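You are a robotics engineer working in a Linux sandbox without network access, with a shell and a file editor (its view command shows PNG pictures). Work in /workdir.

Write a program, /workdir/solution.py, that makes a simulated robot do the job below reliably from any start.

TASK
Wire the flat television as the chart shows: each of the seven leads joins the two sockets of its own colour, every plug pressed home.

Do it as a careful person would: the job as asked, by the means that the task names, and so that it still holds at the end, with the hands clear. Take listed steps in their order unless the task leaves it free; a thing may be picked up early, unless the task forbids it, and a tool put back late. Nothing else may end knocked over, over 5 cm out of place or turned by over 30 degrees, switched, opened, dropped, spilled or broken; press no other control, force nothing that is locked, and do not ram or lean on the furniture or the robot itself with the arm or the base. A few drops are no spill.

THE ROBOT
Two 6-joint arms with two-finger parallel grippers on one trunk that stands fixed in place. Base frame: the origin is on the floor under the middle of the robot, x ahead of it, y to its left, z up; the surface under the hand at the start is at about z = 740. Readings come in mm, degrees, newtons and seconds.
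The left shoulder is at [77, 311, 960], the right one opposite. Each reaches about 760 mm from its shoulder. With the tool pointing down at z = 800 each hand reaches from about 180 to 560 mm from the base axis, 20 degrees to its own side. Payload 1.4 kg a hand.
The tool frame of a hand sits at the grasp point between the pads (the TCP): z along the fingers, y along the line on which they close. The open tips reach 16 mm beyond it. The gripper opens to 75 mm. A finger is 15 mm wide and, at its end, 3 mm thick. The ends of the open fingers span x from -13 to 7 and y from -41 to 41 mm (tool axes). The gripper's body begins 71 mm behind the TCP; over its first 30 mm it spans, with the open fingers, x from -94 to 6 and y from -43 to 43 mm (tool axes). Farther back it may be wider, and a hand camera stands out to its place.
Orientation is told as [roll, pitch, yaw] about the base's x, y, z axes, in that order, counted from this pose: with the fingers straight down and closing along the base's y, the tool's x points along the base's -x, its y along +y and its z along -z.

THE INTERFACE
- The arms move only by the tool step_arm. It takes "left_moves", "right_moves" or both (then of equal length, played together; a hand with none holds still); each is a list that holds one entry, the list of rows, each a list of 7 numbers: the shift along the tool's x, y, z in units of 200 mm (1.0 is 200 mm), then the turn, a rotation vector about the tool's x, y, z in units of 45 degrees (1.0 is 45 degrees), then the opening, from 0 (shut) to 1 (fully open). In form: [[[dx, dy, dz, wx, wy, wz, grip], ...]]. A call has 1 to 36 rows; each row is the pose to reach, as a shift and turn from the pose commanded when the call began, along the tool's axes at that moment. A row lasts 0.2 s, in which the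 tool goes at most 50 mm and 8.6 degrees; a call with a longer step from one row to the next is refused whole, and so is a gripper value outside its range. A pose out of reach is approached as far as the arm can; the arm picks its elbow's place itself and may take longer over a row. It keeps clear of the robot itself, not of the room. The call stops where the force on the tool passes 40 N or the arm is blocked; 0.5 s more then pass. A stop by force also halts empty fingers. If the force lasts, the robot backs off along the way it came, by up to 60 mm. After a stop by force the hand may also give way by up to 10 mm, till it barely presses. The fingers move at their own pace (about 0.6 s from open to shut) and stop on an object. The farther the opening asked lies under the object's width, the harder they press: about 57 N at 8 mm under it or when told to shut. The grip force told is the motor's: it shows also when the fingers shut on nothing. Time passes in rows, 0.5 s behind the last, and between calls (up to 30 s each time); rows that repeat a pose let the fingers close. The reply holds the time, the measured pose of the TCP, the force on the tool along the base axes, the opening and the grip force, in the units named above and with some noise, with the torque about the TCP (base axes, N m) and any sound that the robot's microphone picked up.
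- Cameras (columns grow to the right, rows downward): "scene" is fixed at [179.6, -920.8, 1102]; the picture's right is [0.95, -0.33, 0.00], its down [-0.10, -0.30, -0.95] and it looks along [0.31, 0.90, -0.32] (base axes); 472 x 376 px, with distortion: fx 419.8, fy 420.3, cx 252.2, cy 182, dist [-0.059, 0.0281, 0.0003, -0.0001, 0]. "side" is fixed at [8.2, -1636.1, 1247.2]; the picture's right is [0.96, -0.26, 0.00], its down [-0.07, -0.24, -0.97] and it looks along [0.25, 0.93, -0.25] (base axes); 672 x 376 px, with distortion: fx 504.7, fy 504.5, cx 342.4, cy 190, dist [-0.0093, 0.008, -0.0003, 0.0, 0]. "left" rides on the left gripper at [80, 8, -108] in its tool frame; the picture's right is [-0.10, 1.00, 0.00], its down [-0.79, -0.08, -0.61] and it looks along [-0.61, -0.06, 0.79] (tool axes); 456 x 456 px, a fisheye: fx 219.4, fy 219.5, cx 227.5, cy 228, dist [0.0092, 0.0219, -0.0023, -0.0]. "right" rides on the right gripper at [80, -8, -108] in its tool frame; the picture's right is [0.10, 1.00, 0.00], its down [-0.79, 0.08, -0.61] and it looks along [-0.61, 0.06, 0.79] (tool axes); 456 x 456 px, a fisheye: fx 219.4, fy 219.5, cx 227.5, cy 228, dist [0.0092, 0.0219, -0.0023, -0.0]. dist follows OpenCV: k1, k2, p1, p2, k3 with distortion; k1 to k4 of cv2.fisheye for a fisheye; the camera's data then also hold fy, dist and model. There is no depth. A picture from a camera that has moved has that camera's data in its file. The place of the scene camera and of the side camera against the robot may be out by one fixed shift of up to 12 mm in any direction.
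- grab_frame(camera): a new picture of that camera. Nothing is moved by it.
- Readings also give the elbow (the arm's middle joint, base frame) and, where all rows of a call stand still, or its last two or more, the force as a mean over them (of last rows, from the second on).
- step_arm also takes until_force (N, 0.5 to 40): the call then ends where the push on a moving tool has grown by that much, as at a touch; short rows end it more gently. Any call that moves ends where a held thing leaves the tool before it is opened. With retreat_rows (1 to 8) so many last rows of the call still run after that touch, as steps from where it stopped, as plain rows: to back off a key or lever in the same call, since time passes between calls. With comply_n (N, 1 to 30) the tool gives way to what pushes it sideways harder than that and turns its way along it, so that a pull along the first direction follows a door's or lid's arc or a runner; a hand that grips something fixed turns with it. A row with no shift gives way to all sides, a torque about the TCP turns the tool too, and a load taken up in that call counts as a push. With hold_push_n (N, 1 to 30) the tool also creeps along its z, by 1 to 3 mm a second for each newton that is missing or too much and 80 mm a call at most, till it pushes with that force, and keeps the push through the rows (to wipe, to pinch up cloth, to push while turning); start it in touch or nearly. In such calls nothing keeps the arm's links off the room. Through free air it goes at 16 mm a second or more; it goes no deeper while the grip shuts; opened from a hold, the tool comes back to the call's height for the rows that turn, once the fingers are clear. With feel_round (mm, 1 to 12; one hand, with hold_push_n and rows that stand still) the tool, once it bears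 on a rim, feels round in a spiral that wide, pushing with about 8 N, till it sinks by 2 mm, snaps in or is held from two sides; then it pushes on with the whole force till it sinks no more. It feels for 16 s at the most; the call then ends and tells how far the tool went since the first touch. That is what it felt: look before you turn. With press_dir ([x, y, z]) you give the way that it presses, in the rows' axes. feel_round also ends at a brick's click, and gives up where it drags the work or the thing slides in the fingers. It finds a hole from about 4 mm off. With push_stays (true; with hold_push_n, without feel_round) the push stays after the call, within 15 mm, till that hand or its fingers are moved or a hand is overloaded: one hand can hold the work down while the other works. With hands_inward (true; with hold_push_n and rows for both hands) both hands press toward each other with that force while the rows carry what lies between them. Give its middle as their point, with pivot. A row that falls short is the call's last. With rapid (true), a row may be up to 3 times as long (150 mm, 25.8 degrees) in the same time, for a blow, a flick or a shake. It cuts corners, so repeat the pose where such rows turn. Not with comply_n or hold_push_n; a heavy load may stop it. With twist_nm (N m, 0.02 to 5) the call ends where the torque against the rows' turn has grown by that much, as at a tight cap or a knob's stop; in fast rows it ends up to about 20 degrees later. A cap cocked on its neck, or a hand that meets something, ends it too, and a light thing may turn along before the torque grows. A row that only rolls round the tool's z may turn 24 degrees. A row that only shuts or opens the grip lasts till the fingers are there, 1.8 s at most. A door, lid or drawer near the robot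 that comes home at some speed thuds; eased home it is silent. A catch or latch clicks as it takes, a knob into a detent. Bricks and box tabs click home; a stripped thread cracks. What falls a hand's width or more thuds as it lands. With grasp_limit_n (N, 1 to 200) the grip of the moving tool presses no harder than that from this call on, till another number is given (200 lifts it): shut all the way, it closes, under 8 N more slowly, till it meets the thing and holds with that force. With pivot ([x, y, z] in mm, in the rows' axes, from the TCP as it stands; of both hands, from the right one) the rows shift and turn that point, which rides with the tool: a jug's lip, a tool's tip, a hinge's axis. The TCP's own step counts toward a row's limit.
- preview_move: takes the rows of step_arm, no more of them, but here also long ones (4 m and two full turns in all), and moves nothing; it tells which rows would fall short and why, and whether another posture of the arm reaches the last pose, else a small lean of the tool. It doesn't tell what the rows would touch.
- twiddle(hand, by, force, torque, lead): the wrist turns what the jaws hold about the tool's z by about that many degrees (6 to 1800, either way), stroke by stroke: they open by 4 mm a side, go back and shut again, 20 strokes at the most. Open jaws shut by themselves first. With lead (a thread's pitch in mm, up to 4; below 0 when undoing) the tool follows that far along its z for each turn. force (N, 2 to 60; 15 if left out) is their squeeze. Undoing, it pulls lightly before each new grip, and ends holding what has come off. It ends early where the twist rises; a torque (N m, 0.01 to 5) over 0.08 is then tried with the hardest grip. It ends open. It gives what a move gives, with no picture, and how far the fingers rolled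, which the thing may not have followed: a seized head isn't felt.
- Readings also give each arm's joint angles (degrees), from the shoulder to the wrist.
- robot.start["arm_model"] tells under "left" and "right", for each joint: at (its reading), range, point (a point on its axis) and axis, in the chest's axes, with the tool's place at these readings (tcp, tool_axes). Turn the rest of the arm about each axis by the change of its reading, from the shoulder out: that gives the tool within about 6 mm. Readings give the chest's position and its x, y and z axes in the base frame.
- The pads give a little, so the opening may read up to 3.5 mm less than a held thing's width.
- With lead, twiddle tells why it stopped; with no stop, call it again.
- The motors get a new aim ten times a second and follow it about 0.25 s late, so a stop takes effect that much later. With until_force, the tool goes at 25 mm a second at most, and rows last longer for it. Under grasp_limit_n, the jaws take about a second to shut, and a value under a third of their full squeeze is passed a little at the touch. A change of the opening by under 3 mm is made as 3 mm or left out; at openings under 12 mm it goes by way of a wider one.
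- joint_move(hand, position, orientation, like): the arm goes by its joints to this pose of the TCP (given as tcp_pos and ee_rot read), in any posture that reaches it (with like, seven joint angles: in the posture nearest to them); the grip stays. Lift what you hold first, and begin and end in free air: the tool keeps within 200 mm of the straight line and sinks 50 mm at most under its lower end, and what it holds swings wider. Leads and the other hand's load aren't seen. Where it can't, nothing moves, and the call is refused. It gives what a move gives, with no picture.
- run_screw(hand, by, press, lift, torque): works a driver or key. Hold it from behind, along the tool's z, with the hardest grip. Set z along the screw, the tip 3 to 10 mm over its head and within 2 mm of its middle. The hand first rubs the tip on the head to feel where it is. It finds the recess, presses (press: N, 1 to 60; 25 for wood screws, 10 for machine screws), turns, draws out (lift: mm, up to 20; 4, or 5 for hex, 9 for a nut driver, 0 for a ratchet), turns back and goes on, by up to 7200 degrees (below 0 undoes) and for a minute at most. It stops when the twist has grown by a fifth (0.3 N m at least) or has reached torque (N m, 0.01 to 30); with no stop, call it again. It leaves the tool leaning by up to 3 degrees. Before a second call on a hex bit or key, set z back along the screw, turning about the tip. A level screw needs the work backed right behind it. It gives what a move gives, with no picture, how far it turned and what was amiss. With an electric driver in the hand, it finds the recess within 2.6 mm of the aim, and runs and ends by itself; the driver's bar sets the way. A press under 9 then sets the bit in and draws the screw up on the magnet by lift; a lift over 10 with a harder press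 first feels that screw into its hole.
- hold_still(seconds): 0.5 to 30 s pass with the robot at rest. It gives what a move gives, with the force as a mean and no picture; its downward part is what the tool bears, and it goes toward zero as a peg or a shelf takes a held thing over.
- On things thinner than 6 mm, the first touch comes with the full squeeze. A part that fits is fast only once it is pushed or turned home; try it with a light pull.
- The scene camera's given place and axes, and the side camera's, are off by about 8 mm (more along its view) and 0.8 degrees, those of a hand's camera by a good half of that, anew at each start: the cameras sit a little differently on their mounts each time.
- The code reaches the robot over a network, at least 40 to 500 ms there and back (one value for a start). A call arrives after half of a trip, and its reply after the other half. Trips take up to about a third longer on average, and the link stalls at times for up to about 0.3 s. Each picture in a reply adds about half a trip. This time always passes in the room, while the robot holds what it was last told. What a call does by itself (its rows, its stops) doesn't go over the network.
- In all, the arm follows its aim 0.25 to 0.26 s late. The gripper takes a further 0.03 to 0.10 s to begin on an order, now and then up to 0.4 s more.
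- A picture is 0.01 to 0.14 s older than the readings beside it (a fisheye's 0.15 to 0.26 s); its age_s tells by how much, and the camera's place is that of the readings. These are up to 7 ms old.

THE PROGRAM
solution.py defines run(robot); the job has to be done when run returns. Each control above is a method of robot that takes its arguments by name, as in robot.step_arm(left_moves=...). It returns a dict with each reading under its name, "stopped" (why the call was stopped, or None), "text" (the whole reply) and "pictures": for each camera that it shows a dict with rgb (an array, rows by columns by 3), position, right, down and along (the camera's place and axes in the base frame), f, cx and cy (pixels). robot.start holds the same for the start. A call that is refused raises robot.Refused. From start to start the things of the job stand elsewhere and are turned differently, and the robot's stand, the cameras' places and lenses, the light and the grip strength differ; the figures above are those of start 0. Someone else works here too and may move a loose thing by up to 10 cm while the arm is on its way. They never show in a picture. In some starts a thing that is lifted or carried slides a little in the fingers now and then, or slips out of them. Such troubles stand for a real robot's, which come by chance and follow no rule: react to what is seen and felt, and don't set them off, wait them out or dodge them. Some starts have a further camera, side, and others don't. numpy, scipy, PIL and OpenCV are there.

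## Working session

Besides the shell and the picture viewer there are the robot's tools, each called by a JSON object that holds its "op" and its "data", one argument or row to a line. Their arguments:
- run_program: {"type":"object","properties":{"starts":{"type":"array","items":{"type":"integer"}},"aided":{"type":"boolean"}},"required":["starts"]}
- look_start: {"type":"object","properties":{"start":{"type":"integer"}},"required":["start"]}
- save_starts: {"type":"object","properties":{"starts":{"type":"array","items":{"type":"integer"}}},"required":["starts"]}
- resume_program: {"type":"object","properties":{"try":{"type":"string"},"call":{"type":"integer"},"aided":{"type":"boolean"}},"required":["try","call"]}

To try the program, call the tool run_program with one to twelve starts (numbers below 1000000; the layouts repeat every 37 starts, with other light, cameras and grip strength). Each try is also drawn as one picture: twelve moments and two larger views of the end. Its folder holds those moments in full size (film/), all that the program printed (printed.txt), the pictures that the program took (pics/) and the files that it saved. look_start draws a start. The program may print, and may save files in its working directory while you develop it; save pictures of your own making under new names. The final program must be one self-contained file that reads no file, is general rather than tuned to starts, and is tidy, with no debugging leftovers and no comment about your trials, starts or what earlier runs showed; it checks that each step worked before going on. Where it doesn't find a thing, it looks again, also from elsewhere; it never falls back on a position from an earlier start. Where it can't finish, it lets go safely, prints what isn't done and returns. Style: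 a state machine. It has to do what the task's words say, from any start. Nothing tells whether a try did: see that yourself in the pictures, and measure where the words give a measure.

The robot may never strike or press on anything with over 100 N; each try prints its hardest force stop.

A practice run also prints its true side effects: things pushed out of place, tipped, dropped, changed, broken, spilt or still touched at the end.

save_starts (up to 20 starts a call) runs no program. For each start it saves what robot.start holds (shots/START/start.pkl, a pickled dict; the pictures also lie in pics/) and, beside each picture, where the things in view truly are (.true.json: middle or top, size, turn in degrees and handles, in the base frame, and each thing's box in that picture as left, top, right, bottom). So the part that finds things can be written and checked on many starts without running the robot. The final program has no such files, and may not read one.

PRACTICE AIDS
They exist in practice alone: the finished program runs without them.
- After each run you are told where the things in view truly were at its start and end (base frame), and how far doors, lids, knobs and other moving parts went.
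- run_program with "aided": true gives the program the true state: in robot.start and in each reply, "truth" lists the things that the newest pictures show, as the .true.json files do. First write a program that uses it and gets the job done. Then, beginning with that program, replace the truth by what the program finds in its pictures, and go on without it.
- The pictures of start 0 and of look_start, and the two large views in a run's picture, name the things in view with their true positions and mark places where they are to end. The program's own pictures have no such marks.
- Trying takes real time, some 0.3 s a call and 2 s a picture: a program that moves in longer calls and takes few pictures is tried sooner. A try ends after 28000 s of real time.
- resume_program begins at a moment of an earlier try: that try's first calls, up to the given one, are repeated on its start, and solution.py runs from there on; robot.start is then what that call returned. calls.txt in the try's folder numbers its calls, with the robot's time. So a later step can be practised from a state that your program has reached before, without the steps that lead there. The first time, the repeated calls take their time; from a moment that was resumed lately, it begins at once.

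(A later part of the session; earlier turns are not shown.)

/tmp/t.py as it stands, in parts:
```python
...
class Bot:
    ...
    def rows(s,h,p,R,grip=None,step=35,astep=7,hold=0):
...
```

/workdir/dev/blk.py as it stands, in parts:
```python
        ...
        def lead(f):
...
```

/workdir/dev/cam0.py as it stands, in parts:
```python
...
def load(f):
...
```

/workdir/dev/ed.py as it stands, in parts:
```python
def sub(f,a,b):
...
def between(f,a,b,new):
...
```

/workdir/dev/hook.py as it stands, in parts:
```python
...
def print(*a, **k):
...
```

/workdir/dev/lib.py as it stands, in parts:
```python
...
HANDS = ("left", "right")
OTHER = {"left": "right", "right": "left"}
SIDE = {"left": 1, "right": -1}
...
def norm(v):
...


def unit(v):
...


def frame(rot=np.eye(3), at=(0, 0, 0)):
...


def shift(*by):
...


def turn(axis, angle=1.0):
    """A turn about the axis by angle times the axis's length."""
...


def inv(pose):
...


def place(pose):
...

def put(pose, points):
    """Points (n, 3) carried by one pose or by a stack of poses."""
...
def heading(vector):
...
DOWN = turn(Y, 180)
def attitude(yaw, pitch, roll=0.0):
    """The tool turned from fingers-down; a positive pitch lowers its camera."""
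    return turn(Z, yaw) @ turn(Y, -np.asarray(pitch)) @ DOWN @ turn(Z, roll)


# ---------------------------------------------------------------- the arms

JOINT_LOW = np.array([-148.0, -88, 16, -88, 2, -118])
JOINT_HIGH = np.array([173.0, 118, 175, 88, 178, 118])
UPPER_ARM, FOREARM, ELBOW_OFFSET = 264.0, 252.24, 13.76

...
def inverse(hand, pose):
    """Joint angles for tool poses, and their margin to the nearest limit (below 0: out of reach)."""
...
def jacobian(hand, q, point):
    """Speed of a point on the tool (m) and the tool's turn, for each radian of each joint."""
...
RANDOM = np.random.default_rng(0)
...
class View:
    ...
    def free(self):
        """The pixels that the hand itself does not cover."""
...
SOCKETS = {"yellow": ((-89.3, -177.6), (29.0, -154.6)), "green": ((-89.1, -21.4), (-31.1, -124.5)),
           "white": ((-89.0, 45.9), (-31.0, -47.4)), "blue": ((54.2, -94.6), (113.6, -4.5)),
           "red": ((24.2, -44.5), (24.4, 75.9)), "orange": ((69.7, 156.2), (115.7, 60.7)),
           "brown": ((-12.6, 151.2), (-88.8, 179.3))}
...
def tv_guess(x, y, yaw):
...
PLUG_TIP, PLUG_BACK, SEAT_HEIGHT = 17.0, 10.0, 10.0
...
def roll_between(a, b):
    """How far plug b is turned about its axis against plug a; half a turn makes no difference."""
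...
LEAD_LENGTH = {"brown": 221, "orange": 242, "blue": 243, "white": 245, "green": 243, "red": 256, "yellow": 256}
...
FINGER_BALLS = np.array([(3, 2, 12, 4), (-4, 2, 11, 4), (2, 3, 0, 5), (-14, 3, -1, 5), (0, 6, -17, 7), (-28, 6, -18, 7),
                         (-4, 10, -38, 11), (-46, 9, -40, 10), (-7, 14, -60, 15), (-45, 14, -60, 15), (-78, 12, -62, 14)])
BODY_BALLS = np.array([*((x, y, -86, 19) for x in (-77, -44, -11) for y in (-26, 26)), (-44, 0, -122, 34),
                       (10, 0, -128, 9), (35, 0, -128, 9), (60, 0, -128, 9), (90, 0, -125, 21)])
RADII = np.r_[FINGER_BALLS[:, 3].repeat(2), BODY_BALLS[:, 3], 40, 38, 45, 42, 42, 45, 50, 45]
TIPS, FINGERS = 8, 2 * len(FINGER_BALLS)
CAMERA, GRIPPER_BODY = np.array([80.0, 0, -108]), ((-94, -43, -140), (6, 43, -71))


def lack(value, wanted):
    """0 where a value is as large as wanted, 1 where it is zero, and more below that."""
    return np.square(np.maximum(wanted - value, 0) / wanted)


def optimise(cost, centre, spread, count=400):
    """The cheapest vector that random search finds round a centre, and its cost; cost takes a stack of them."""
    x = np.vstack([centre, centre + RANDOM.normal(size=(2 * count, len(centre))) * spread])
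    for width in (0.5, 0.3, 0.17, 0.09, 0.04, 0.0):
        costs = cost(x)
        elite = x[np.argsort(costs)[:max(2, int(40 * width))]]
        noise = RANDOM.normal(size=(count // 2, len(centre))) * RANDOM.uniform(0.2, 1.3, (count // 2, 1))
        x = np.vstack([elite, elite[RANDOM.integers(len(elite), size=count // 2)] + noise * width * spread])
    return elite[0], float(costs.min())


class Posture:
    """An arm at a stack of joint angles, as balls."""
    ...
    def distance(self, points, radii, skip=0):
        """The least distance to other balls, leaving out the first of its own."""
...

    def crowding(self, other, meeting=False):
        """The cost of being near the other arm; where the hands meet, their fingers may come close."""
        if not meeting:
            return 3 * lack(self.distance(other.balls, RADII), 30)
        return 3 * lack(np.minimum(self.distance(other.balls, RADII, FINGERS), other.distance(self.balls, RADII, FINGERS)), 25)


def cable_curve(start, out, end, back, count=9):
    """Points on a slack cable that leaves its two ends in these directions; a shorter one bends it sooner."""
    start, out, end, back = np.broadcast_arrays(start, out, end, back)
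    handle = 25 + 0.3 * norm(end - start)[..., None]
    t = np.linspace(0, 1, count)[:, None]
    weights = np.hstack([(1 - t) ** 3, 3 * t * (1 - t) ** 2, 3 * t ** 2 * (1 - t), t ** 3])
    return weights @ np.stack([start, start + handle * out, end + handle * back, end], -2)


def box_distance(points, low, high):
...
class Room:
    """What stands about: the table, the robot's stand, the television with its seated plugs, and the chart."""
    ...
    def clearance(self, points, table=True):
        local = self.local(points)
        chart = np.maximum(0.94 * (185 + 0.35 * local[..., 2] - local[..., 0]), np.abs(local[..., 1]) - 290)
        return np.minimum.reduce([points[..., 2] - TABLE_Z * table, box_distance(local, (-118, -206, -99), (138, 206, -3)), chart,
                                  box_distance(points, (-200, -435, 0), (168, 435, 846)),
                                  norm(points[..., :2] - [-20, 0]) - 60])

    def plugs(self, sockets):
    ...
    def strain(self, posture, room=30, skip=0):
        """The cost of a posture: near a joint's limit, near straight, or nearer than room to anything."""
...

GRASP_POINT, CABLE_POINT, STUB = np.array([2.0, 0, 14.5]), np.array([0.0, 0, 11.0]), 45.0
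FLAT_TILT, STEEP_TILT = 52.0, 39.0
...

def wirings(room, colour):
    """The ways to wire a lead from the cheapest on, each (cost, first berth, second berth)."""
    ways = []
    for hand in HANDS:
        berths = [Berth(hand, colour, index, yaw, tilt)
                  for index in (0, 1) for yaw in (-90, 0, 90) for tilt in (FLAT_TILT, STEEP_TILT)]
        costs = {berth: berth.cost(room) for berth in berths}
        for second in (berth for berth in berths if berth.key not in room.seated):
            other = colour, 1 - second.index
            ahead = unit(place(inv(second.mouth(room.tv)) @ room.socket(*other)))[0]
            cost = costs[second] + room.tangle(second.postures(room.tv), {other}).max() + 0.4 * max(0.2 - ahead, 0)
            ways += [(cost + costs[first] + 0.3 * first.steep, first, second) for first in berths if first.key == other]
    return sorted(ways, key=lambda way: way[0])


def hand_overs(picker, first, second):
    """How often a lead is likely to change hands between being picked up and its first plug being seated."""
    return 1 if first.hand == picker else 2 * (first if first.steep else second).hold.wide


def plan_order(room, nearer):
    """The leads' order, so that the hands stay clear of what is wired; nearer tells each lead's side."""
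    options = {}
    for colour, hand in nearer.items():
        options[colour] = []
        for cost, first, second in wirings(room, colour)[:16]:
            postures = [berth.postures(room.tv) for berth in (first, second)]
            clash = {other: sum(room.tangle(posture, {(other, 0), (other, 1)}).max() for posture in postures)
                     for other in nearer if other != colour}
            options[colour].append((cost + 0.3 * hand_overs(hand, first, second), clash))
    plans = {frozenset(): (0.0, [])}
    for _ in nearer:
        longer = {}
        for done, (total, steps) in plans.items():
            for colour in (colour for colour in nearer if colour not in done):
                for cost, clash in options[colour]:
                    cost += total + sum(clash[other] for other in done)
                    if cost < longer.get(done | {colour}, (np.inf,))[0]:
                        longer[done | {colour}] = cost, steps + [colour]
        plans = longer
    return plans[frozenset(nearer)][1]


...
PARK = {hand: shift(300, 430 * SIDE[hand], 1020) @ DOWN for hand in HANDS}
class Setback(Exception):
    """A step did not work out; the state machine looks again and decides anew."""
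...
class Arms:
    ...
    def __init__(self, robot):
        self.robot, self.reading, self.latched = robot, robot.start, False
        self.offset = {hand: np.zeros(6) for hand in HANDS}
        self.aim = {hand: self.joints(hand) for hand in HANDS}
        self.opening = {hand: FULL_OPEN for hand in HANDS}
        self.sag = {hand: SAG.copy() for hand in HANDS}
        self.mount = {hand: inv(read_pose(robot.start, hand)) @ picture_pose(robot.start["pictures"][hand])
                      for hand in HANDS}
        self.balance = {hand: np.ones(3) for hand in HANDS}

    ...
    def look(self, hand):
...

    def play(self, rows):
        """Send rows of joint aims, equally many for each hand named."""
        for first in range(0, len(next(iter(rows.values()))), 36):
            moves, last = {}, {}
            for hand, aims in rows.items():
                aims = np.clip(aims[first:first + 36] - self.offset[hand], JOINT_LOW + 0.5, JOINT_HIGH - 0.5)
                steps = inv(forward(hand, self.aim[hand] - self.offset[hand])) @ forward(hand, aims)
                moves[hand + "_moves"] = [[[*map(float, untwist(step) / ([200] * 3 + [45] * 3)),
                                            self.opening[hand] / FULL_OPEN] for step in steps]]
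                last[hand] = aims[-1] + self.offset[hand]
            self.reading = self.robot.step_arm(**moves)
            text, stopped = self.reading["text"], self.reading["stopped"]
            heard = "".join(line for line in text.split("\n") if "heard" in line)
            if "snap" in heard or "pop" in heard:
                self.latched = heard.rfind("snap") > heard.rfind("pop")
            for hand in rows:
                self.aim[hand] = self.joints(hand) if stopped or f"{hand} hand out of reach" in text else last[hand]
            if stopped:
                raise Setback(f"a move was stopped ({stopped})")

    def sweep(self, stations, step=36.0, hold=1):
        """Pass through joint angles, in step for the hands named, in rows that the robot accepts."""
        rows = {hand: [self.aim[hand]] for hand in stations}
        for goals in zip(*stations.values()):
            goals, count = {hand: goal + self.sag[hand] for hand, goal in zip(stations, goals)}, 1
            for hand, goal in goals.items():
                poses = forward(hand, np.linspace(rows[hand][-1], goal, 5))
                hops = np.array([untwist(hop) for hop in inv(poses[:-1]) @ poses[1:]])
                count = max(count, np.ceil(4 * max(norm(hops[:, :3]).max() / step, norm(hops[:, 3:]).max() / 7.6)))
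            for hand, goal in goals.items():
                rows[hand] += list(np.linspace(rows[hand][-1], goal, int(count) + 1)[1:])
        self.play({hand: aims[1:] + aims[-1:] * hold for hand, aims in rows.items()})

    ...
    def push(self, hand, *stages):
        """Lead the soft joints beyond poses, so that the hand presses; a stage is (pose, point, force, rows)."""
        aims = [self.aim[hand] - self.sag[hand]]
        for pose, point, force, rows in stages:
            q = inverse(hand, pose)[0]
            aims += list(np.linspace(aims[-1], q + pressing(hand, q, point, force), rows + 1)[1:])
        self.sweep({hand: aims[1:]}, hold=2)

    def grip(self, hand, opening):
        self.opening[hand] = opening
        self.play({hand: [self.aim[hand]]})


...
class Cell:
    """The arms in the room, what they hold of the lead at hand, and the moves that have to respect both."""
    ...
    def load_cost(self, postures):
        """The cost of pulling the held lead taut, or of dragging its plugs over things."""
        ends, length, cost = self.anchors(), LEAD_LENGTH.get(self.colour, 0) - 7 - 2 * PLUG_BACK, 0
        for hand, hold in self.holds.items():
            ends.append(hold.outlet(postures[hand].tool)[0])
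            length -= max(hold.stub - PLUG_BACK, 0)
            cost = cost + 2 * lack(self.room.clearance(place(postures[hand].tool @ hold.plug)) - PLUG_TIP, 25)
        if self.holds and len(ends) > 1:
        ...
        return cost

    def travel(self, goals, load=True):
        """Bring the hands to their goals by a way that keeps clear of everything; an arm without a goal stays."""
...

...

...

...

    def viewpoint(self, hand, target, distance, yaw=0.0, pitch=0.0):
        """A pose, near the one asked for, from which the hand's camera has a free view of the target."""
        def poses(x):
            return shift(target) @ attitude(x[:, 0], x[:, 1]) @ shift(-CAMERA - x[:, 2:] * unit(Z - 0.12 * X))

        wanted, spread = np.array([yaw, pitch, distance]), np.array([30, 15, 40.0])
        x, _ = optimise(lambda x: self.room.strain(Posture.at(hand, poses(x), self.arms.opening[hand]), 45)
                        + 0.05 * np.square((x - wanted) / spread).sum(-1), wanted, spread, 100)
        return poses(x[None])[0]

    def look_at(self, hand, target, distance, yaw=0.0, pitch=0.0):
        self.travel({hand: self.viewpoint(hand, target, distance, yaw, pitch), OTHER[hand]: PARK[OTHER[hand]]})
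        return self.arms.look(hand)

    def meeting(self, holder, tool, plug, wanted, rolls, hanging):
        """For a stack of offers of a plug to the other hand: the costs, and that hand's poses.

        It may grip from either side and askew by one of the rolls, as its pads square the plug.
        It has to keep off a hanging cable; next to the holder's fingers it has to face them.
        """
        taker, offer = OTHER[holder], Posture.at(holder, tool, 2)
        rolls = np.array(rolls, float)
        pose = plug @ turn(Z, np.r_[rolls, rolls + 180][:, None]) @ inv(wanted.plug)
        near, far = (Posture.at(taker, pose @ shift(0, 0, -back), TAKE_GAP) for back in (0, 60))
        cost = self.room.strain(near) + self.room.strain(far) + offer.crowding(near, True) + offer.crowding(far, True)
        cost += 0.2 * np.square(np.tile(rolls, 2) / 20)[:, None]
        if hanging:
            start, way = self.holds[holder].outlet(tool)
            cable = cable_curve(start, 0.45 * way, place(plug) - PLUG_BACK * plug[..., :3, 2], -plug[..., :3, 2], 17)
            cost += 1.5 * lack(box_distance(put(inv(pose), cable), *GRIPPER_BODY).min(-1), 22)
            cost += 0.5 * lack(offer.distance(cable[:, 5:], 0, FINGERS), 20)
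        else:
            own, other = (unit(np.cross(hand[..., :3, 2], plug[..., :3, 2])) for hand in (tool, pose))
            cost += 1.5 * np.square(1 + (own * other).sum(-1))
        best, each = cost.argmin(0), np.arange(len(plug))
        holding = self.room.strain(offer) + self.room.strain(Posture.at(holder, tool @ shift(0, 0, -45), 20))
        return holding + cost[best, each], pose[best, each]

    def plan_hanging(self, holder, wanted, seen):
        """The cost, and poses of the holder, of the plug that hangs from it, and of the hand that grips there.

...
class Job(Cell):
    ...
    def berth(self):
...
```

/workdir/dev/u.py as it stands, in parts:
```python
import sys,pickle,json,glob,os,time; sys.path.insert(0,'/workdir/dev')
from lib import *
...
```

```bash
cd /workdir/dev; cp -r ../src src_024b; cat > /tmp/e1.py <<'E'
import sys; sys.path.insert(0,'/workdir/dev')
from ed import *
f='c_plan.py'
sub(f,'''CAMERA, GRIPPER_BODY = np.array([80.0, 0, -108]), ((-94, -43, -140), (6, 43, -71))
''','''CAMERA, GRIPPER_BODY = np.array([80.0, 0, -108]), ((-94, -43, -140), (6, 43, -71))
STAND = (-200, -435, 0), (168, 435, 846)
# The outer edges of fingers that pinch a cable.
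PINCH_EDGES = np.array([(x, side * y, z) for side in (1, -1) for x, y, z in (
    (-21, 6.6, -2), (-14, 5, 6), (-6.6, 3.7, 14.3), (6, 3.7, 14.3), (6, 5, 8), (6, 6.2, 1), (6, 7.5, -8), (6, 10, -15),
    (6, 12.3, -22), (6, 15.5, -29))])
''')
sub(f,'''    x = np.vstack([centre, centre + RANDOM.normal(size=(2 * count, len(centre))) * spread])
    for width in (0.5, 0.3, 0.17, 0.09, 0.04, 0.0):
        costs = cost(x)
        elite = x[np.argsort(costs)[:max(2, int(40 * width))]]
        noise = RANDOM.normal(size=(count // 2, len(centre))) * RANDOM.uniform(0.2, 1.3, (count // 2, 1))
        x = np.vstack([elite, elite[RANDOM.integers(len(elite), size=count // 2)] + noise * width * spread])
    return elite[0], float(costs.min())
''','''    elite = np.array([centre])
    for width, size in ((1.2, 2 * count), *((width, count // 2) for width in (0.5, 0.3, 0.17, 0.09, 0.04))):
        noise = RANDOM.normal(size=(size, len(centre))) * RANDOM.uniform(0.2, 1.3, (size, 1))
        x = np.vstack([elite, elite[RANDOM.integers(len(elite), size=size)] + noise * width * spread])
        costs = cost(x)
        elite = x[np.argsort(costs)[:max(2, int(20 * width))]]
    return elite[0], float(costs.min())
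''')
between(f,'    def crowding(self','def cable_curve','''    def crowding(self, other, room=35):
        """The cost of being near the other arm."""
        return 3 * lack(self.distance(other.balls, RADII), room)

    def jostling(self, holder, gap):
        """The cost of meeting a hand that pinches a cable, whose fingers may come between these open ones."""
        x, y, z = np.moveaxis(put(inv(self.tool) @ holder.tool, PINCH_EDGES), -1, 0)
        fingers = np.maximum.reduce([0.67 * z - 0.74 * x - 14.5, z - 14.3, x - 6, 7.5 - np.abs(y), np.abs(y) - gap / 2 - 25])
        arms = np.minimum(self.distance(holder.balls, RADII, FINGERS), holder.distance(self.balls, RADII, FINGERS))
        return 1.5 * lack(fingers.min(-1) + 1, 4.5) + 3 * lack(arms, 25)


''')
sub(f,'''chart,
                                  box_distance(points, (-200, -435, 0), (168, 435, 846)),
                                  norm(points[..., :2] - [-20, 0]) - 60])''','''chart,
                                  box_distance(points, *STAND), norm(points[..., :2] - [-20, 0]) - 60])''')
between(f,'GRASP_POINT, CABLE_POINT','def wirings','''GRASP_POINT, CABLE_POINT, STUB = np.array([2.0, 0, 14.5]), np.array([0.0, 0, 11.0]), 62.0
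FLAT_TILT, STEEP_TILT = 52.0, 40.0
LEAN, SIDE_LEAN = 14.0, 12.0
BEND, TAKE_GAP = 25.0, 44.0
JOINT_STIFFNESS = np.array([80.0, 80, 80, 10, 10, 10])


class Hold:
    """How a hand holds a lead: the near plug's pose in the tool's frame, and how far behind it the grip is."""

    def __init__(self, plug, stub=0.0):
        self.plug, self.stub = plug, stub
        self.point = CABLE_POINT if stub else place(plug)
        self.tilt = np.degrees(np.arctan2(plug[0, 2], plug[2, 2]))
        self.wide = abs(roll_between(turn(Y, self.tilt), plug)) < 45
        self.droop = min(16 * (stub / 45) ** 2.2, 60)
        self.hidden = self.tilt < 0 or stub > 90

    @classmethod
    def on_plug(cls, wide, tilt):
        return cls(shift(GRASP_POINT) @ turn(Y, tilt) @ turn(Z, 0 if wide else 90))

    @classmethod
    def on_cable(cls, tilt=90.0, stub=STUB):
        return cls(shift(CABLE_POINT) @ turn(Y, tilt) @ turn(Z, 90) @ shift(0, 0, stub), stub)

    def target(self, plug):
        """Where this grip is on a plug at this pose: at its middle, or on its cable, which runs under its axis."""
        axis = plug[..., :3, 2]
        return place(plug) - self.stub * (axis + np.radians(self.droop) / 3 * (Z - axis[..., 2:] * axis))

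    def centred(self, tool, target):
        """The tool's pose, shifted to bring this grip to the target."""
        return shift(target - put(tool, [self.point])[..., 0, :]) @ tool

    def outlet(self, tool):
        """Where the free cable leaves the hand, and in which direction."""
        plug = tool @ self.plug
        return place(plug) - max(self.stub, PLUG_BACK) * plug[..., :3, 2], -plug[..., :3, 2]

    def free_length(self, colour):
        return LEAD_LENGTH[colour] - 7 - PLUG_BACK - max(self.stub, PLUG_BACK)

    def near(self, tool):
        """The near plug's pose as it droops on its stub of cable."""
        plug = tool @ self.plug
        axis = middle = plug[..., :3, 2]
        for _ in range(2):
            sink = self.droop * np.cross(middle, -Z)
            middle = (turn(sink, 0.64)[..., :3, :3] @ axis[..., None])[..., 0]
        return frame((turn(sink) @ plug)[..., :3, :3], place(plug) + self.stub * (middle - axis))

    def far(self, tool, colour):
        """The far plug's pose when it hangs free."""
        start, way = self.outlet(tool)
        angle = np.arccos(np.clip(-way[..., 2:], -1, 1))
        drop = self.free_length(colour) + PLUG_BACK - 2 * BEND * (1 - np.cos(angle / 2))
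        at = start + unit(way * [1, 1, 0]) * 2 * BEND * np.sin(angle / 2) - drop * Z
        rot = turn(unit(np.cross(way, -Z)), np.degrees(angle[..., 0])) @ tool @ self.plug @ turn(X, 180)
        return frame(rot[..., :3, :3], at)


def pressing(hand, q, point, force):
    """How far the joints' aims have to lead for a force at a point."""
    return np.degrees(force @ jacobian(hand, q, point)[:3] / JOINT_STIFFNESS)


class Berth:
    """One way for a hand to seat a plug: the socket, the hand's heading on the television, and its tilt."""

    def __init__(self, hand, colour, index, yaw, tilt):
        self.hand, self.colour, self.index, self.yaw = hand, colour, index, yaw
        self.key, self.hold = (colour, index), Hold.on_plug(yaw == 0, tilt)
        self.steep = tilt < FLAT_TILT
        self.name = hand, self.key, yaw, self.steep

    def mouth(self, tv):
        """The middle of the socket's mouth, with x along the hand's heading."""
        return tv @ shift(*SOCKETS[self.colour][self.index], 0) @ turn(Z, self.yaw)

    def plug(self, tv, tip, lean=0.0, side=0.0, spin=0.0):
        """The plug's pose with its tip here, leaning away from the hand and to the left, and spun about its axis."""
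        return (self.mouth(tv) @ shift(tip) @ turn(Y, lean) @ turn(X, -side) @ DOWN
                @ turn(Z, spin + (0 if self.hold.wide else 90)) @ shift(0, 0, -PLUG_TIP))

    def seated(self, tv):
        return self.plug(tv, (SEAT_HEIGHT - PLUG_TIP) * Z)

    def postures(self, tv, side=0.0):
        """The arm with the plug home, at the socket's mouth, and above it."""
        plugs = [self.seated(tv), self.plug(tv, 3 * Z, LEAN, side), self.plug(tv, 40 * Z, LEAN, side)]
        return Posture.at(self.hand, np.array(plugs) @ inv(self.hold.plug), 22)

    def aims(self, tv, forces, *leans):
        """The postures to which the arm is told to go for these forces, given along the mouth's axes."""
        q, mouth = inverse(self.hand, self.plug(tv, -3 * Z, *leans) @ inv(self.hold.plug))[0], self.mouth(tv)
        return Posture(self.hand, q + pressing(self.hand, q, place(mouth), np.array(forces) @ mouth[:3, :3].T), 22)

    def refusal(self, tv, forces, *leans):
        """The cost of aims for these forces that lie beyond a joint's limit or in the robot's stand."""
        aims = self.aims(tv, forces, *leans)
        return lack(aims.margin, 4) + 2 * lack((box_distance(aims.balls, *STAND) - RADII).min(-1), 26)

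    def thrust(self, tv):
        """The cost, and the force for each newton of pressing down; near the stand it has to slant away from that."""
        slants = np.linspace(0, 0.5, 11)
        forces = (slants[:, None] * X - Z) @ self.mouth(tv)[:3, :3]
        costs = self.refusal(tv, np.array([18, 28])[:, None, None] * forces).max(0) + np.square(slants)
        return costs.min(), forces[costs.argmin()]

    def cornering(self, side):
        """The forces that slide the tongue's low corner across the slot, and then along it into its corner."""
        return ((8, 3 * side, -8), (3, 8 * side, -10)) if self.hold.wide else ((3, 7 * side, -8), (9, 2 * side, -10))

    def sides(self, room):
        """The ways in which the plug can lean aside as it enters, from the best on."""
        costs = {side: room.strain(self.postures(room.tv, side), 10, FINGERS)[1] - 1e-4 * side * self.yaw
                 + self.refusal(room.tv, self.cornering(np.sign(side)), LEAN, side).max() for side in (SIDE_LEAN, -SIDE_LEAN)}
        return [side for side in sorted(costs, key=costs.get) if costs[side] < min(costs.values()) + 0.6]

    def cost(self, room):
        return (room.strain(self.postures(room.tv), 3, FINGERS).max() + self.thrust(room.tv)[0]
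                + 0.25 * self.hold.wide + 0.5 * self.steep)


''')
between(f,'def hand_overs','def plan_order','')
sub(f,'cost + 0.3 * hand_overs(hand, first, second)','cost + 0.3 * (first.hand == hand)')

f='d_move.py'
sub(f,'''        self.robot, self.reading, self.latched = robot, robot.start, False
''','''        self.robot, self.reading, self.heard = robot, robot.start, Counter()
''')
sub(f,'''    def play(self, rows):
        """Send rows of joint aims, equally many for each hand named."""''','''    def play(self, rows, firm=False):
        """Send rows of joint aims, equally many for each hand named; a firm move may end in a stop by force."""''')
between(f,'            heard = "".join','    def sweep','''            self.heard.update(sound for line in text.split("\\n") if "heard" in line for sound in ("snap", "pop") if sound in line)
            for hand in rows:
                self.aim[hand] = self.joints(hand) if stopped or f"{hand} hand out of reach" in text else last[hand]
            if stopped and firm and "left the tool" not in stopped and "other arm" not in stopped:
                return
            if stopped:
                raise Setback(f"a move was stopped ({stopped})")

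''')
sub(f,'step=36.0, hold=1):','step=36.0, hold=1, firm=False):')
sub(f,'for hand, aims in rows.items()})','for hand, aims in rows.items()}, firm)')
sub(f,'self.sweep({hand: aims[1:]}, hold=2)','self.sweep({hand: aims[1:]}, hold=2, firm=True)')
sub(f,'self.play({hand: [self.aim[hand]]})','self.play({hand: [self.aim[hand]] * 6})')

f='e_cell.py'
between(f,'            cost = cost + 2 * lack(self.room.clearance(place(postures','    def travel','''            near = place(hold.near(postures[hand].tool))
            cost = cost + 2 * lack(self.room.clearance(near) - PLUG_TIP, 25)
            cost = cost + lack(postures[OTHER[hand]].distance(near[..., None, :], 12), 15)
        if self.holds and len(ends) > 1:
            return cost + 3 * lack(length - norm(ends[0] - ends[1]), 25)
        for hand, hold in self.holds.items():
            far = place(hold.far(postures[hand].tool, self.colour))
            cost = cost + lack(self.room.clearance(far) - PLUG_TIP, 70)
            cost = cost + 0.5 * lack(postures[OTHER[hand]].distance(far[..., None, :] + np.outer((0, 35, 70), Z), 12), 15)
        return cost

''')
s=open('/workdir/src/e_cell.py').read()
s=s[:s.index('    def viewpoint')]+'''    def viewpoint(self, hand, target, distance, yaw=0.0, pitch=0.0):
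        """A pose, near the one asked for, from which the hand's camera has a free view of the target."""
        def poses(x):
            return shift(target) @ attitude(x[:, 0], x[:, 1]) @ shift(-CAMERA - x[:, 2:] * unit(Z - 0.12 * X))

        def cost(x):
            posture = Posture.at(hand, poses(x), self.arms.opening[hand])
            return (self.room.strain(posture, 45) + (OTHER[hand] in self.holds) * posture.crowding(self.posture(OTHER[hand]), 60)
                    + 0.05 * np.square((x - wanted) / spread).sum(-1))

        wanted, spread = np.array([yaw, pitch, distance]), np.array([30, 15, 40.0])
        return poses(optimise(cost, wanted, spread, 100)[0][None])[0]

    def look_at(self, hand, target, distance, yaw=0.0, pitch=0.0):
        """Take a picture of the target; the other hand makes way unless it holds the lead."""
        idle = {other: PARK[other] for other in HANDS if other not in self.holds}
        self.travel({**idle, hand: self.viewpoint(hand, target, distance, yaw, pitch)})
        return self.arms.look(hand)

    def free_cable(self, hand, tool):
        """Points on the cable from a hand to the lead's other plug, which is seated or hangs."""
        hold, anchors = self.holds[hand], self.anchors()
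        start, way = hold.outlet(tool)
        if anchors:
            return cable_curve(start, way, anchors[0], Z, 13)
        return cable_curve(start, 0.45 * way, place(hold.far(tool, self.colour)) + PLUG_BACK * Z, Z, 13)

    def meeting(self, holder, tool, plug, wanted, rolls, near):
        """For each roll about its axis, and a stack of offers of a plug: the other hand's cost and pose for the grip.

        That hand has to keep off the holder, and off the cable, which must not hide a plug that is near the holder.
        """
        taker, offer = OTHER[holder], Posture.at(holder, tool, 2)
        pose = wanted.centred(plug @ turn(Z, np.array(rolls, float)[:, None]) @ inv(wanted.plug), wanted.target(plug))
        close, apart = (Posture.at(taker, pose @ shift(0, 0, -back), TAKE_GAP) for back in (0, 55))
        cost = sum(self.room.strain(posture) + posture.jostling(offer, TAKE_GAP) for posture in (close, apart))
        if near:
            cable, eye = self.free_cable(holder, tool)[:, 2:], put(pose, [CAMERA - 20 * Z])
            sight = eye + np.linspace(0, 0.8, 5)[:, None] * (place(plug)[:, None] - eye)
            cost += 0.5 * lack(norm(cable[:, :, None] - sight[:, :, None]).min((2, 3)), 30)
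            return cost + 0.3 * lack(close.distance(cable[:, 1:], 2), 15), pose
        start, way = self.holds[holder].outlet(tool)
        cable = cable_curve(start, 0.45 * way, place(plug) - PLUG_BACK * plug[..., :3, 2], -plug[..., :3, 2], 17)
        return cost + 1.5 * lack(box_distance(put(inv(pose), cable), *GRIPPER_BODY).min(-1), 22), pose

    def plan_offer(self, holder, wanted, near, seen):
        """The cost, and poses of the holder, of the plug that it offers, and of the other hand as it grips.

        The cable rolls between the holder's fingers as they turn, which makes the plug's roll a matter of chance.
        """
        hold, side, now, anchors = self.holds[holder], SIDE[holder], self.arms.tool(holder), self.anchors()
        loose = hold.near if near else lambda tool: hold.far(tool, self.colour)
        drift = np.eye(4) if seen is None else inv(loose(now)) @ seen
        usual = np.r_[anchors[0] + 120 * Z if anchors else (350, 40 * side, 1040), -75 * side, 75 if near else 45, 0]
        spread = np.array([60, 70, 25, 35, 20, 55.0])

        def rate(x):
            tool = shift(x[:, :3]) @ attitude(*x[:, 3:].T)
            plug, offer, cable = loose(tool) @ drift, Posture.at(holder, tool, 2), self.free_cable(holder, tool)
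            cost = self.room.strain(offer) + self.room.strain(Posture.at(holder, tool @ shift(0, 0, -45), 20))
            cost += 0.3 * lack(offer.distance(cable[:, 4:], 2), 15) + 0.005 * np.square((x - usual) / spread).sum(-1)
            if anchors:
                cost += 2 * lack(hold.free_length(self.colour) - norm(np.diff(cable, axis=-2)).sum(-1) + 10, 22)
            else:
                cost += lack(self.room.clearance(cable[:, -1]), 125) + 0.25 * lack(1 - hold.outlet(tool)[1][:, 2], 1)
            grips, poses = self.meeting(holder, tool, plug, wanted, range(0, 360, 30), near)
            turned = np.sqrt(np.square(tool - now)[:, 0 if near else 2:3, :3].sum((1, 2)))
            doubt = 1000 if seen is None else 10 + 35 * turned + 0.1 * norm(place(tool - now))
            chances = np.exp(-np.square(np.array([[0], [30], [60], [90], [60], [30]]) / doubt) / 2)
            risks = grips.min(0, keepdims=True) if wanted.stub else np.minimum(grips[:6], grips[6:])
            cost += (chances * 1.2 * np.tanh(risks / 1.2)).sum(0) / chances.sum(0) + 0.05 * grips.min(0)
            return cost, tool, plug, poses[grips.argmin(0), np.arange(len(x))]

        starts = [usual] if seen is None else [usual, np.r_[place(now), attitude_angles(now)]]
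        x, _ = min((optimise(lambda x: rate(x)[0], start, spread, 200 // len(starts)) for start in starts), key=lambda found: found[1])
        return [part[0] for part in rate(x[None])]

    def plan_grip(self, hand, wanted, plug, near):
        """The cost and pose of the best grip on a plug that is offered; the pads square one that is a little askew."""
        askew = np.arange(0, 180, 10) if wanted.stub else np.linspace(-1, 1, 9) * (10 if wanted.wide else 16)
        costs, poses = self.meeting(OTHER[hand], self.arms.tool(OTHER[hand])[None], plug[None], wanted, np.r_[askew, askew + 180], near)
        costs = costs[:, 0] + (not wanted.stub) * 0.2 * np.square(np.tile(askew, 2) / askew[-1])
        best = np.argmin(costs + 0.05 * np.square(poses[:, 0] - self.arms.tool(hand))[:, :3, :3].sum((1, 2)))
        return costs[best], poses[best, 0]

    def plan_glance(self, hand, plug, grip):
        """A pose near a grip from which the hand's camera sees the plug from aside, and so its tilt in that grip."""
        roll, aside = (a.ravel() for a in np.meshgrid(np.arange(-70, 71, 10.0), np.arange(-70, 71, 35.0)))
        poses = plug @ turn(Z, roll) @ inv(plug) @ grip @ shift(0, aside, -60)
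        posture, holder, eye = Posture.at(hand, poses, TAKE_GAP), self.posture(OTHER[hand]), put(poses, [CAMERA])
        sight = eye + np.linspace(0, 0.8, 7)[:, None] * (place(plug) - eye)
        cost = (self.room.strain(posture) + posture.crowding(holder, 25) + lack(holder.distance(sight, 0), 20)
                + 4 * lack(np.abs(unit(place(plug) - eye[:, 0]) @ grip[:3, 1]), 0.85) + np.square(roll / 200) + np.square(aside / 400))
        return poses[np.argmin(cost)]

    def plan_escort(self, berth, sides):
        """A pose for the helper that leaves the cable slack while the other hand seats its plug."""
        helper, tv = OTHER[berth.hand], self.room.tv
        hold, side = self.holds[helper], SIDE[helper]
        busy = [berth.postures(tv, lean).q for lean in sides] + [berth.aims(tv, np.outer((12, 30), berth.thrust(tv)[1])).q]
        busy += [berth.aims(tv, berth.cornering(np.sign(lean)), LEAN, lean).q for lean in sides]
        busy = Posture(berth.hand, np.vstack(busy)[:, None], 22)
        back = place(berth.seated(tv)) + PLUG_BACK * Z
        centre = np.r_[back + [0, 70 * side, 100], -75 * side, 55, 0]
        spread = np.array([60, 60, 30, 30, 20, 40.0])

        def cost(x):
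            tool = shift(x[:, :3]) @ attitude(*x[:, 3:].T)
            posture, cable = Posture.at(helper, tool, 2), cable_curve(*hold.outlet(tool), back, Z)
            spare = hold.free_length(self.colour) - norm(np.diff(cable, axis=-2)).sum(-1)
            return (self.room.strain(posture) + posture.crowding(busy, 50).max(0) + 2 * lack(spare + 5, 20)
                    + lack(self.room.clearance(place(hold.near(tool))), 60)
                    + 0.01 * np.square((x - centre) / spread).sum(-1))

        x, _ = optimise(cost, centre, spread)
        return shift(x[:3]) @ attitude(*x[3:])


'''
open('/workdir/src/e_cell.py','w').write(s)
sub('a_base.py','''DOWN @ turn(Z, roll)

''','''DOWN @ turn(Z, roll)


def attitude_angles(tool):
    yaw, tilt, roll = Rotation.from_matrix(tool[:3, :3]).as_euler("ZYZ", degrees=True)
    return yaw, 180 - tilt, roll

''')
E
python /tmp/e1.py; cat ../src/[a-e]_*.py > lib.py; cat > tp.py <<'E'
from u import *
class FA:
    def __init__(s): s.t={}; s.opening={h:2 for h in HANDS}
    def tool(s,h): return s.t[h]
    def joints(s,h): return inverse(h,s.t[h])[0]
T=pickle.load(open('tvs.pkl','rb'))
c=Cell.__new__(Cell); c.room=Room(); c.arms=FA(); rng=np.random.default_rng(1)
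S=float(sys.argv[1])
for k,col in [(0,'orange'),(1,'yellow'),(3,'brown'),(8,'blue'),(8,'orange'),(2,'red'),(18,'green'),(18,'brown'),(11,'white'),(6,'brown')]:
    c.room.tv=tv_guess(*T[k]); c.colour=col; c.room.seated=set()
    _,a,b=wirings(c.room,col)[0]; h=OTHER[a.hand]; c.holds={h:Hold.on_cable(90,S)}; c.arms.t={x:PARK[x] for x in HANDS}
    out=f'{k} {col[:3]} {a.hand[0]} {a.yaw}{"s"*a.steep},{b.yaw}{"s"*b.steep}'
    for near in (False,True):
        if near: c.room.seated={a.key}
        w=b.hold if near else a.hold; t0=time.process_time()
        cost,tool,plug,pose=c.plan_offer(h,w,near,None); c.arms.t={h:tool,a.hand:pose@shift(0,0,-70)}; dt=time.process_time()-t0
        g=[c.plan_grip(a.hand,w,plug@turn(Z,r),near)[0] for r in range(0,180,20)]
        out+=f' | {cost:.2f} {np.r_[place(tool)[2],attitude_angles(tool)].astype(int)} '+''.join(str(int(min(x*5,9))) for x in g)
        r=20*np.argmax(g); out+=f' re {c.plan_offer(h,w,near,plug@turn(Z,r))[0]:.2f}'
    print(out,f'{dt:.1f}s')
E
python tp.py 62; python tp.py 72
```

```text
0 ora l 0,-90 | 0.19 [1035   94   42  -21] 021000000 re 0.27 | 0.75 [904  87  82   7] 129991001 re 0.83 0.7s
1 yel r 90,90 | 0.19 [1051  -92   37   27] 000110000 re 0.23 | 0.67 [ 909 -110   80 -106] 600000999 re 0.62 0.7s
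3 bro l -90,-90s | 0.21 [1034  101   36  -22] 000001000 re 0.24 | 1.21 [895  88  91  77] 999997589 re 1.23 0.7s
8 blu l 0,0 | 0.18 [1039   87   41  -24] 020000000 re 0.28 | 0.74 [902  94  80   5] 910021999 re 0.97 0.7s
8 ora l 0,-90 | 0.17 [1037   99   34  -24] 120000000 re 0.27 | 0.76 [897  95  81   7] 139991002 re 0.82 0.7s
2 red l -90,-90 | 0.22 [1063   92   48  -35] 000000110 re 0.28 | 0.72 [898  99  74  92] 999900001 re 0.64 0.7s
18 gre l -90,-90 | 0.17 [1041   94   35  -24] 000001100 re 0.23 | 0.67 [918 112  78 105] 499900001 re 0.70 0.7s
18 bro l -90s,90s | 0.78 [1010  104   79   -1] 000149300 re 0.54 | 1.22 [891 113  79   8] 369999993 re 1.25 0.7s
11 whi l -90,-90 | 0.16 [1043   98   34  -24] 000001000 re 0.23 | 0.64 [888  81  82   2] 112993002 re 0.79 0.7s
6 bro r 90,90 | 0.21 [1028 -104   37   19] 000010000 re 0.25 | 0.76 [900 -93  70 -97] 520000999 re 0.97 0.7s
0 ora l 0,-90 | 0.19 [1027  102   40  -21] 020000000 re 0.27 | 0.61 [904  89  77  64] 999900000 re 0.83 0.7s
1 yel r 90,90 | 0.17 [1049  -98   41   22] 000110000 re 0.22 | 0.48 [ 898 -104   90  -69] 000000994 re 0.69 0.7s
3 bro l -90,-90s | 0.22 [1007  106   40  -16] 000001000 re 0.22 | 1.16 [877  67  94  72] 999993139 re 1.22 0.7s
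8 blu l 0,0 | 0.17 [1026  100   35  -21] 020000000 re 0.28 | 0.62 [890  91  82  64] 000099999 re 1.02 0.7s
8 ora l 0,-90 | 0.18 [1036  101   38  -22] 020000000 re 0.29 | 0.62 [894  90  80  65] 999900000 re 0.86 0.7s
2 red l -90,-90 | 0.16 [1046   97   37  -23] 000001100 re 0.21 | 0.57 [905  91  79  65] 299900000 re 0.81 0.7s
18 gre l -90,-90 | 0.19 [1047   98   38  -21] 000001000 re 0.23 | 0.50 [914 100  89  84] 059900000 re 0.81 0.7s
18 bro l -90s,90s | 0.60 [1007  111   78    0] 000043000 re 0.38 | 1.13 [876 117  91  69] 999994249 re 1.11 0.7s
11 whi l -90,-90 | 0.18 [1028   96   38  -23] 000001000 re 0.22 | 0.56 [892  87  81  64] 199900000 re 0.77 0.7s
6 bro r 90,90 | 0.23 [1026 -103   41   19] 000100000 re 0.18 | 0.65 [ 899  -86   72 -100] 400000999 re 1.08 0.8s
```

```bash
cd /workdir/dev; cat > tp2.py <<'E'
from u import *
w=lambda t:Hold.on_plug(False,t)
for S in (50,62,72,85):
  for t in (52,44,40):
    h=Hold.on_cable(90,S)
    for name,tool in (('vert',attitude(-90,90,0)),('hor',attitude(-90,90,-90)),('45',attitude(-90,90,-45))):
        tool=shift(400,50,1000)@tool; plug=h.near(tool); rolls=np.arange(0,360,15.)
        pose=plug@turn(Z,rolls)@inv(w(t).plug)
        x,y,z=np.moveaxis(put(inv(pose)@tool,PINCH_EDGES),-1,0)
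        f=np.maximum.reduce([0.67*z-0.74*x-14.5,z-14.3,x-6,7.5-np.abs(y),np.abs(y)-47]).min(-1)
        B=np.vstack([*((FINGER_BALLS[:,None,:3]+[0,22,0])*[[1,1,1],[1,-1,1]]),BODY_BALLS[:,:3]]); B2=np.vstack([*((FINGER_BALLS[:,None,:3]+[0,1,0])*[[1,1,1],[1,-1,1]]),BODY_BALLS[:,:3]]); R=RADII[:len(B)]
        D=norm(put(pose,B)[:,:,None]-put(tool,B2)[None,None])-R[:,None]-R; D[:,:FINGERS,:FINGERS]=99; a=D.min((1,2))
        k=np.argmin((pose[:,:3,2]*tool[:3,2]).sum(-1)); o=np.roll(np.arange(24),9-k)[:19]
        if name!='45': print(S,t,name.ljust(4),' '.join(f'{min(v,9):2.0f}' if u>12 else ' x' for v,u in zip(np.maximum(f[o],-9),a[o])), 'arm',a[k].round())
E
python tp2.py
```

```text
50 52 vert  x  x  x -9 -3  1  2  2  3  4  3  2  2  1 -3 -9  x  x  x arm 48.0
50 52 hor   x  x  x  x -9 -5 -3 -1 -3 -0 -0  2  4  4  2 -7 -9  x  x arm 47.0
50 44 vert  x  x  x  x -8 -4 -2  1  1  2  1  1 -2 -4 -8  x  x  x  x arm 41.0
50 44 hor   x  x  x  x  x -9 -9 -8 -4 -4 -5 -1 -0 -1 -4 -9 -9  x  x arm 41.0
50 40 vert  x  x  x  x -9 -7 -4 -2  0  2  0 -2 -4 -7 -9  x  x  x  x arm 37.0
50 40 hor   x  x  x  x  x -9 -9 -8 -8 -4 -5 -4 -2 -2 -7 -9  x  x  x arm 36.0
62 52 vert  x  x  x  x -1  2  2  3  3  4  3  3  2  2 -1  x  x  x  x arm 41.0
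62 52 hor   x  x  x  x  x -9 -7 -7 -3 -0  2  3  5  7  8 -0 -9 -9  x arm 39.0
62 44 vert  x  x  x  x  x -4 -2  1  1  2  1  1 -2 -4  x  x  x  x  x arm 33.0
62 44 hor   x  x  x  x  x  x -9 -9 -9 -7 -5 -1  1  2  1 -7 -9  x  x arm 31.0
62 40 vert  x  x  x  x  x  x -5 -3 -0  2 -0 -3 -5  x  x  x  x  x  x arm 28.0
62 40 hor   x  x  x  x  x  x -9 -9 -9 -9 -7 -4 -3 -0 -3 -9  x  x  x arm 26.0
72 52 vert  x  x  x  x  0  2  4  4  3  4  3  4  4  2  0  x  x  x  x arm 37.0
72 52 hor   x  x  x  x  x  x -9 -9 -3  1  5  8  9  9  9  8 -2 -9  x arm 34.0
72 44 vert  x  x  x  x  x  x -1  1  1  2  1  1 -1  x  x  x  x  x  x arm 27.0
72 44 hor   x  x  x  x  x  x  x -9 -9 -8 -4 -1  1  4  6 -2 -8  x  x arm 25.0
72 40 vert  x  x  x  x  x  x  x -3 -1  1 -1 -3  x  x  x  x  x  x  x arm 21.0
72 40 hor   x  x  x  x  x  x  x  x -9 -9 -7 -4 -3 -1  1 -7 -9  x  x arm 20.0
85 52 vert  x  x  x  x  x  4  6  6  5  4  5  6  6  4  x  x  x  x  x arm 29.0
85 52 hor   x  x  x  x  x  x  x -9 -3  3  9  9  9  9  9  9  8 -2  x arm 26.0
85 44 vert  x  x  x  x  x  x  x  x  1  2  1  x  x  x  x  x  x  x  x arm 20.0
85 44 hor   x  x  x  x  x  x  x  x -9 -7 -2  2  7  9  9  6 -4  x  x arm 18.0
85 40 vert  x  x  x  x  x  x  x  x  x  1  x  x  x  x  x  x  x  x  x arm 15.0
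85 40 hor   x  x  x  x  x  x  x  x  x -9 -8 -3  1  4  7  0 -6  x  x arm 13.0
```

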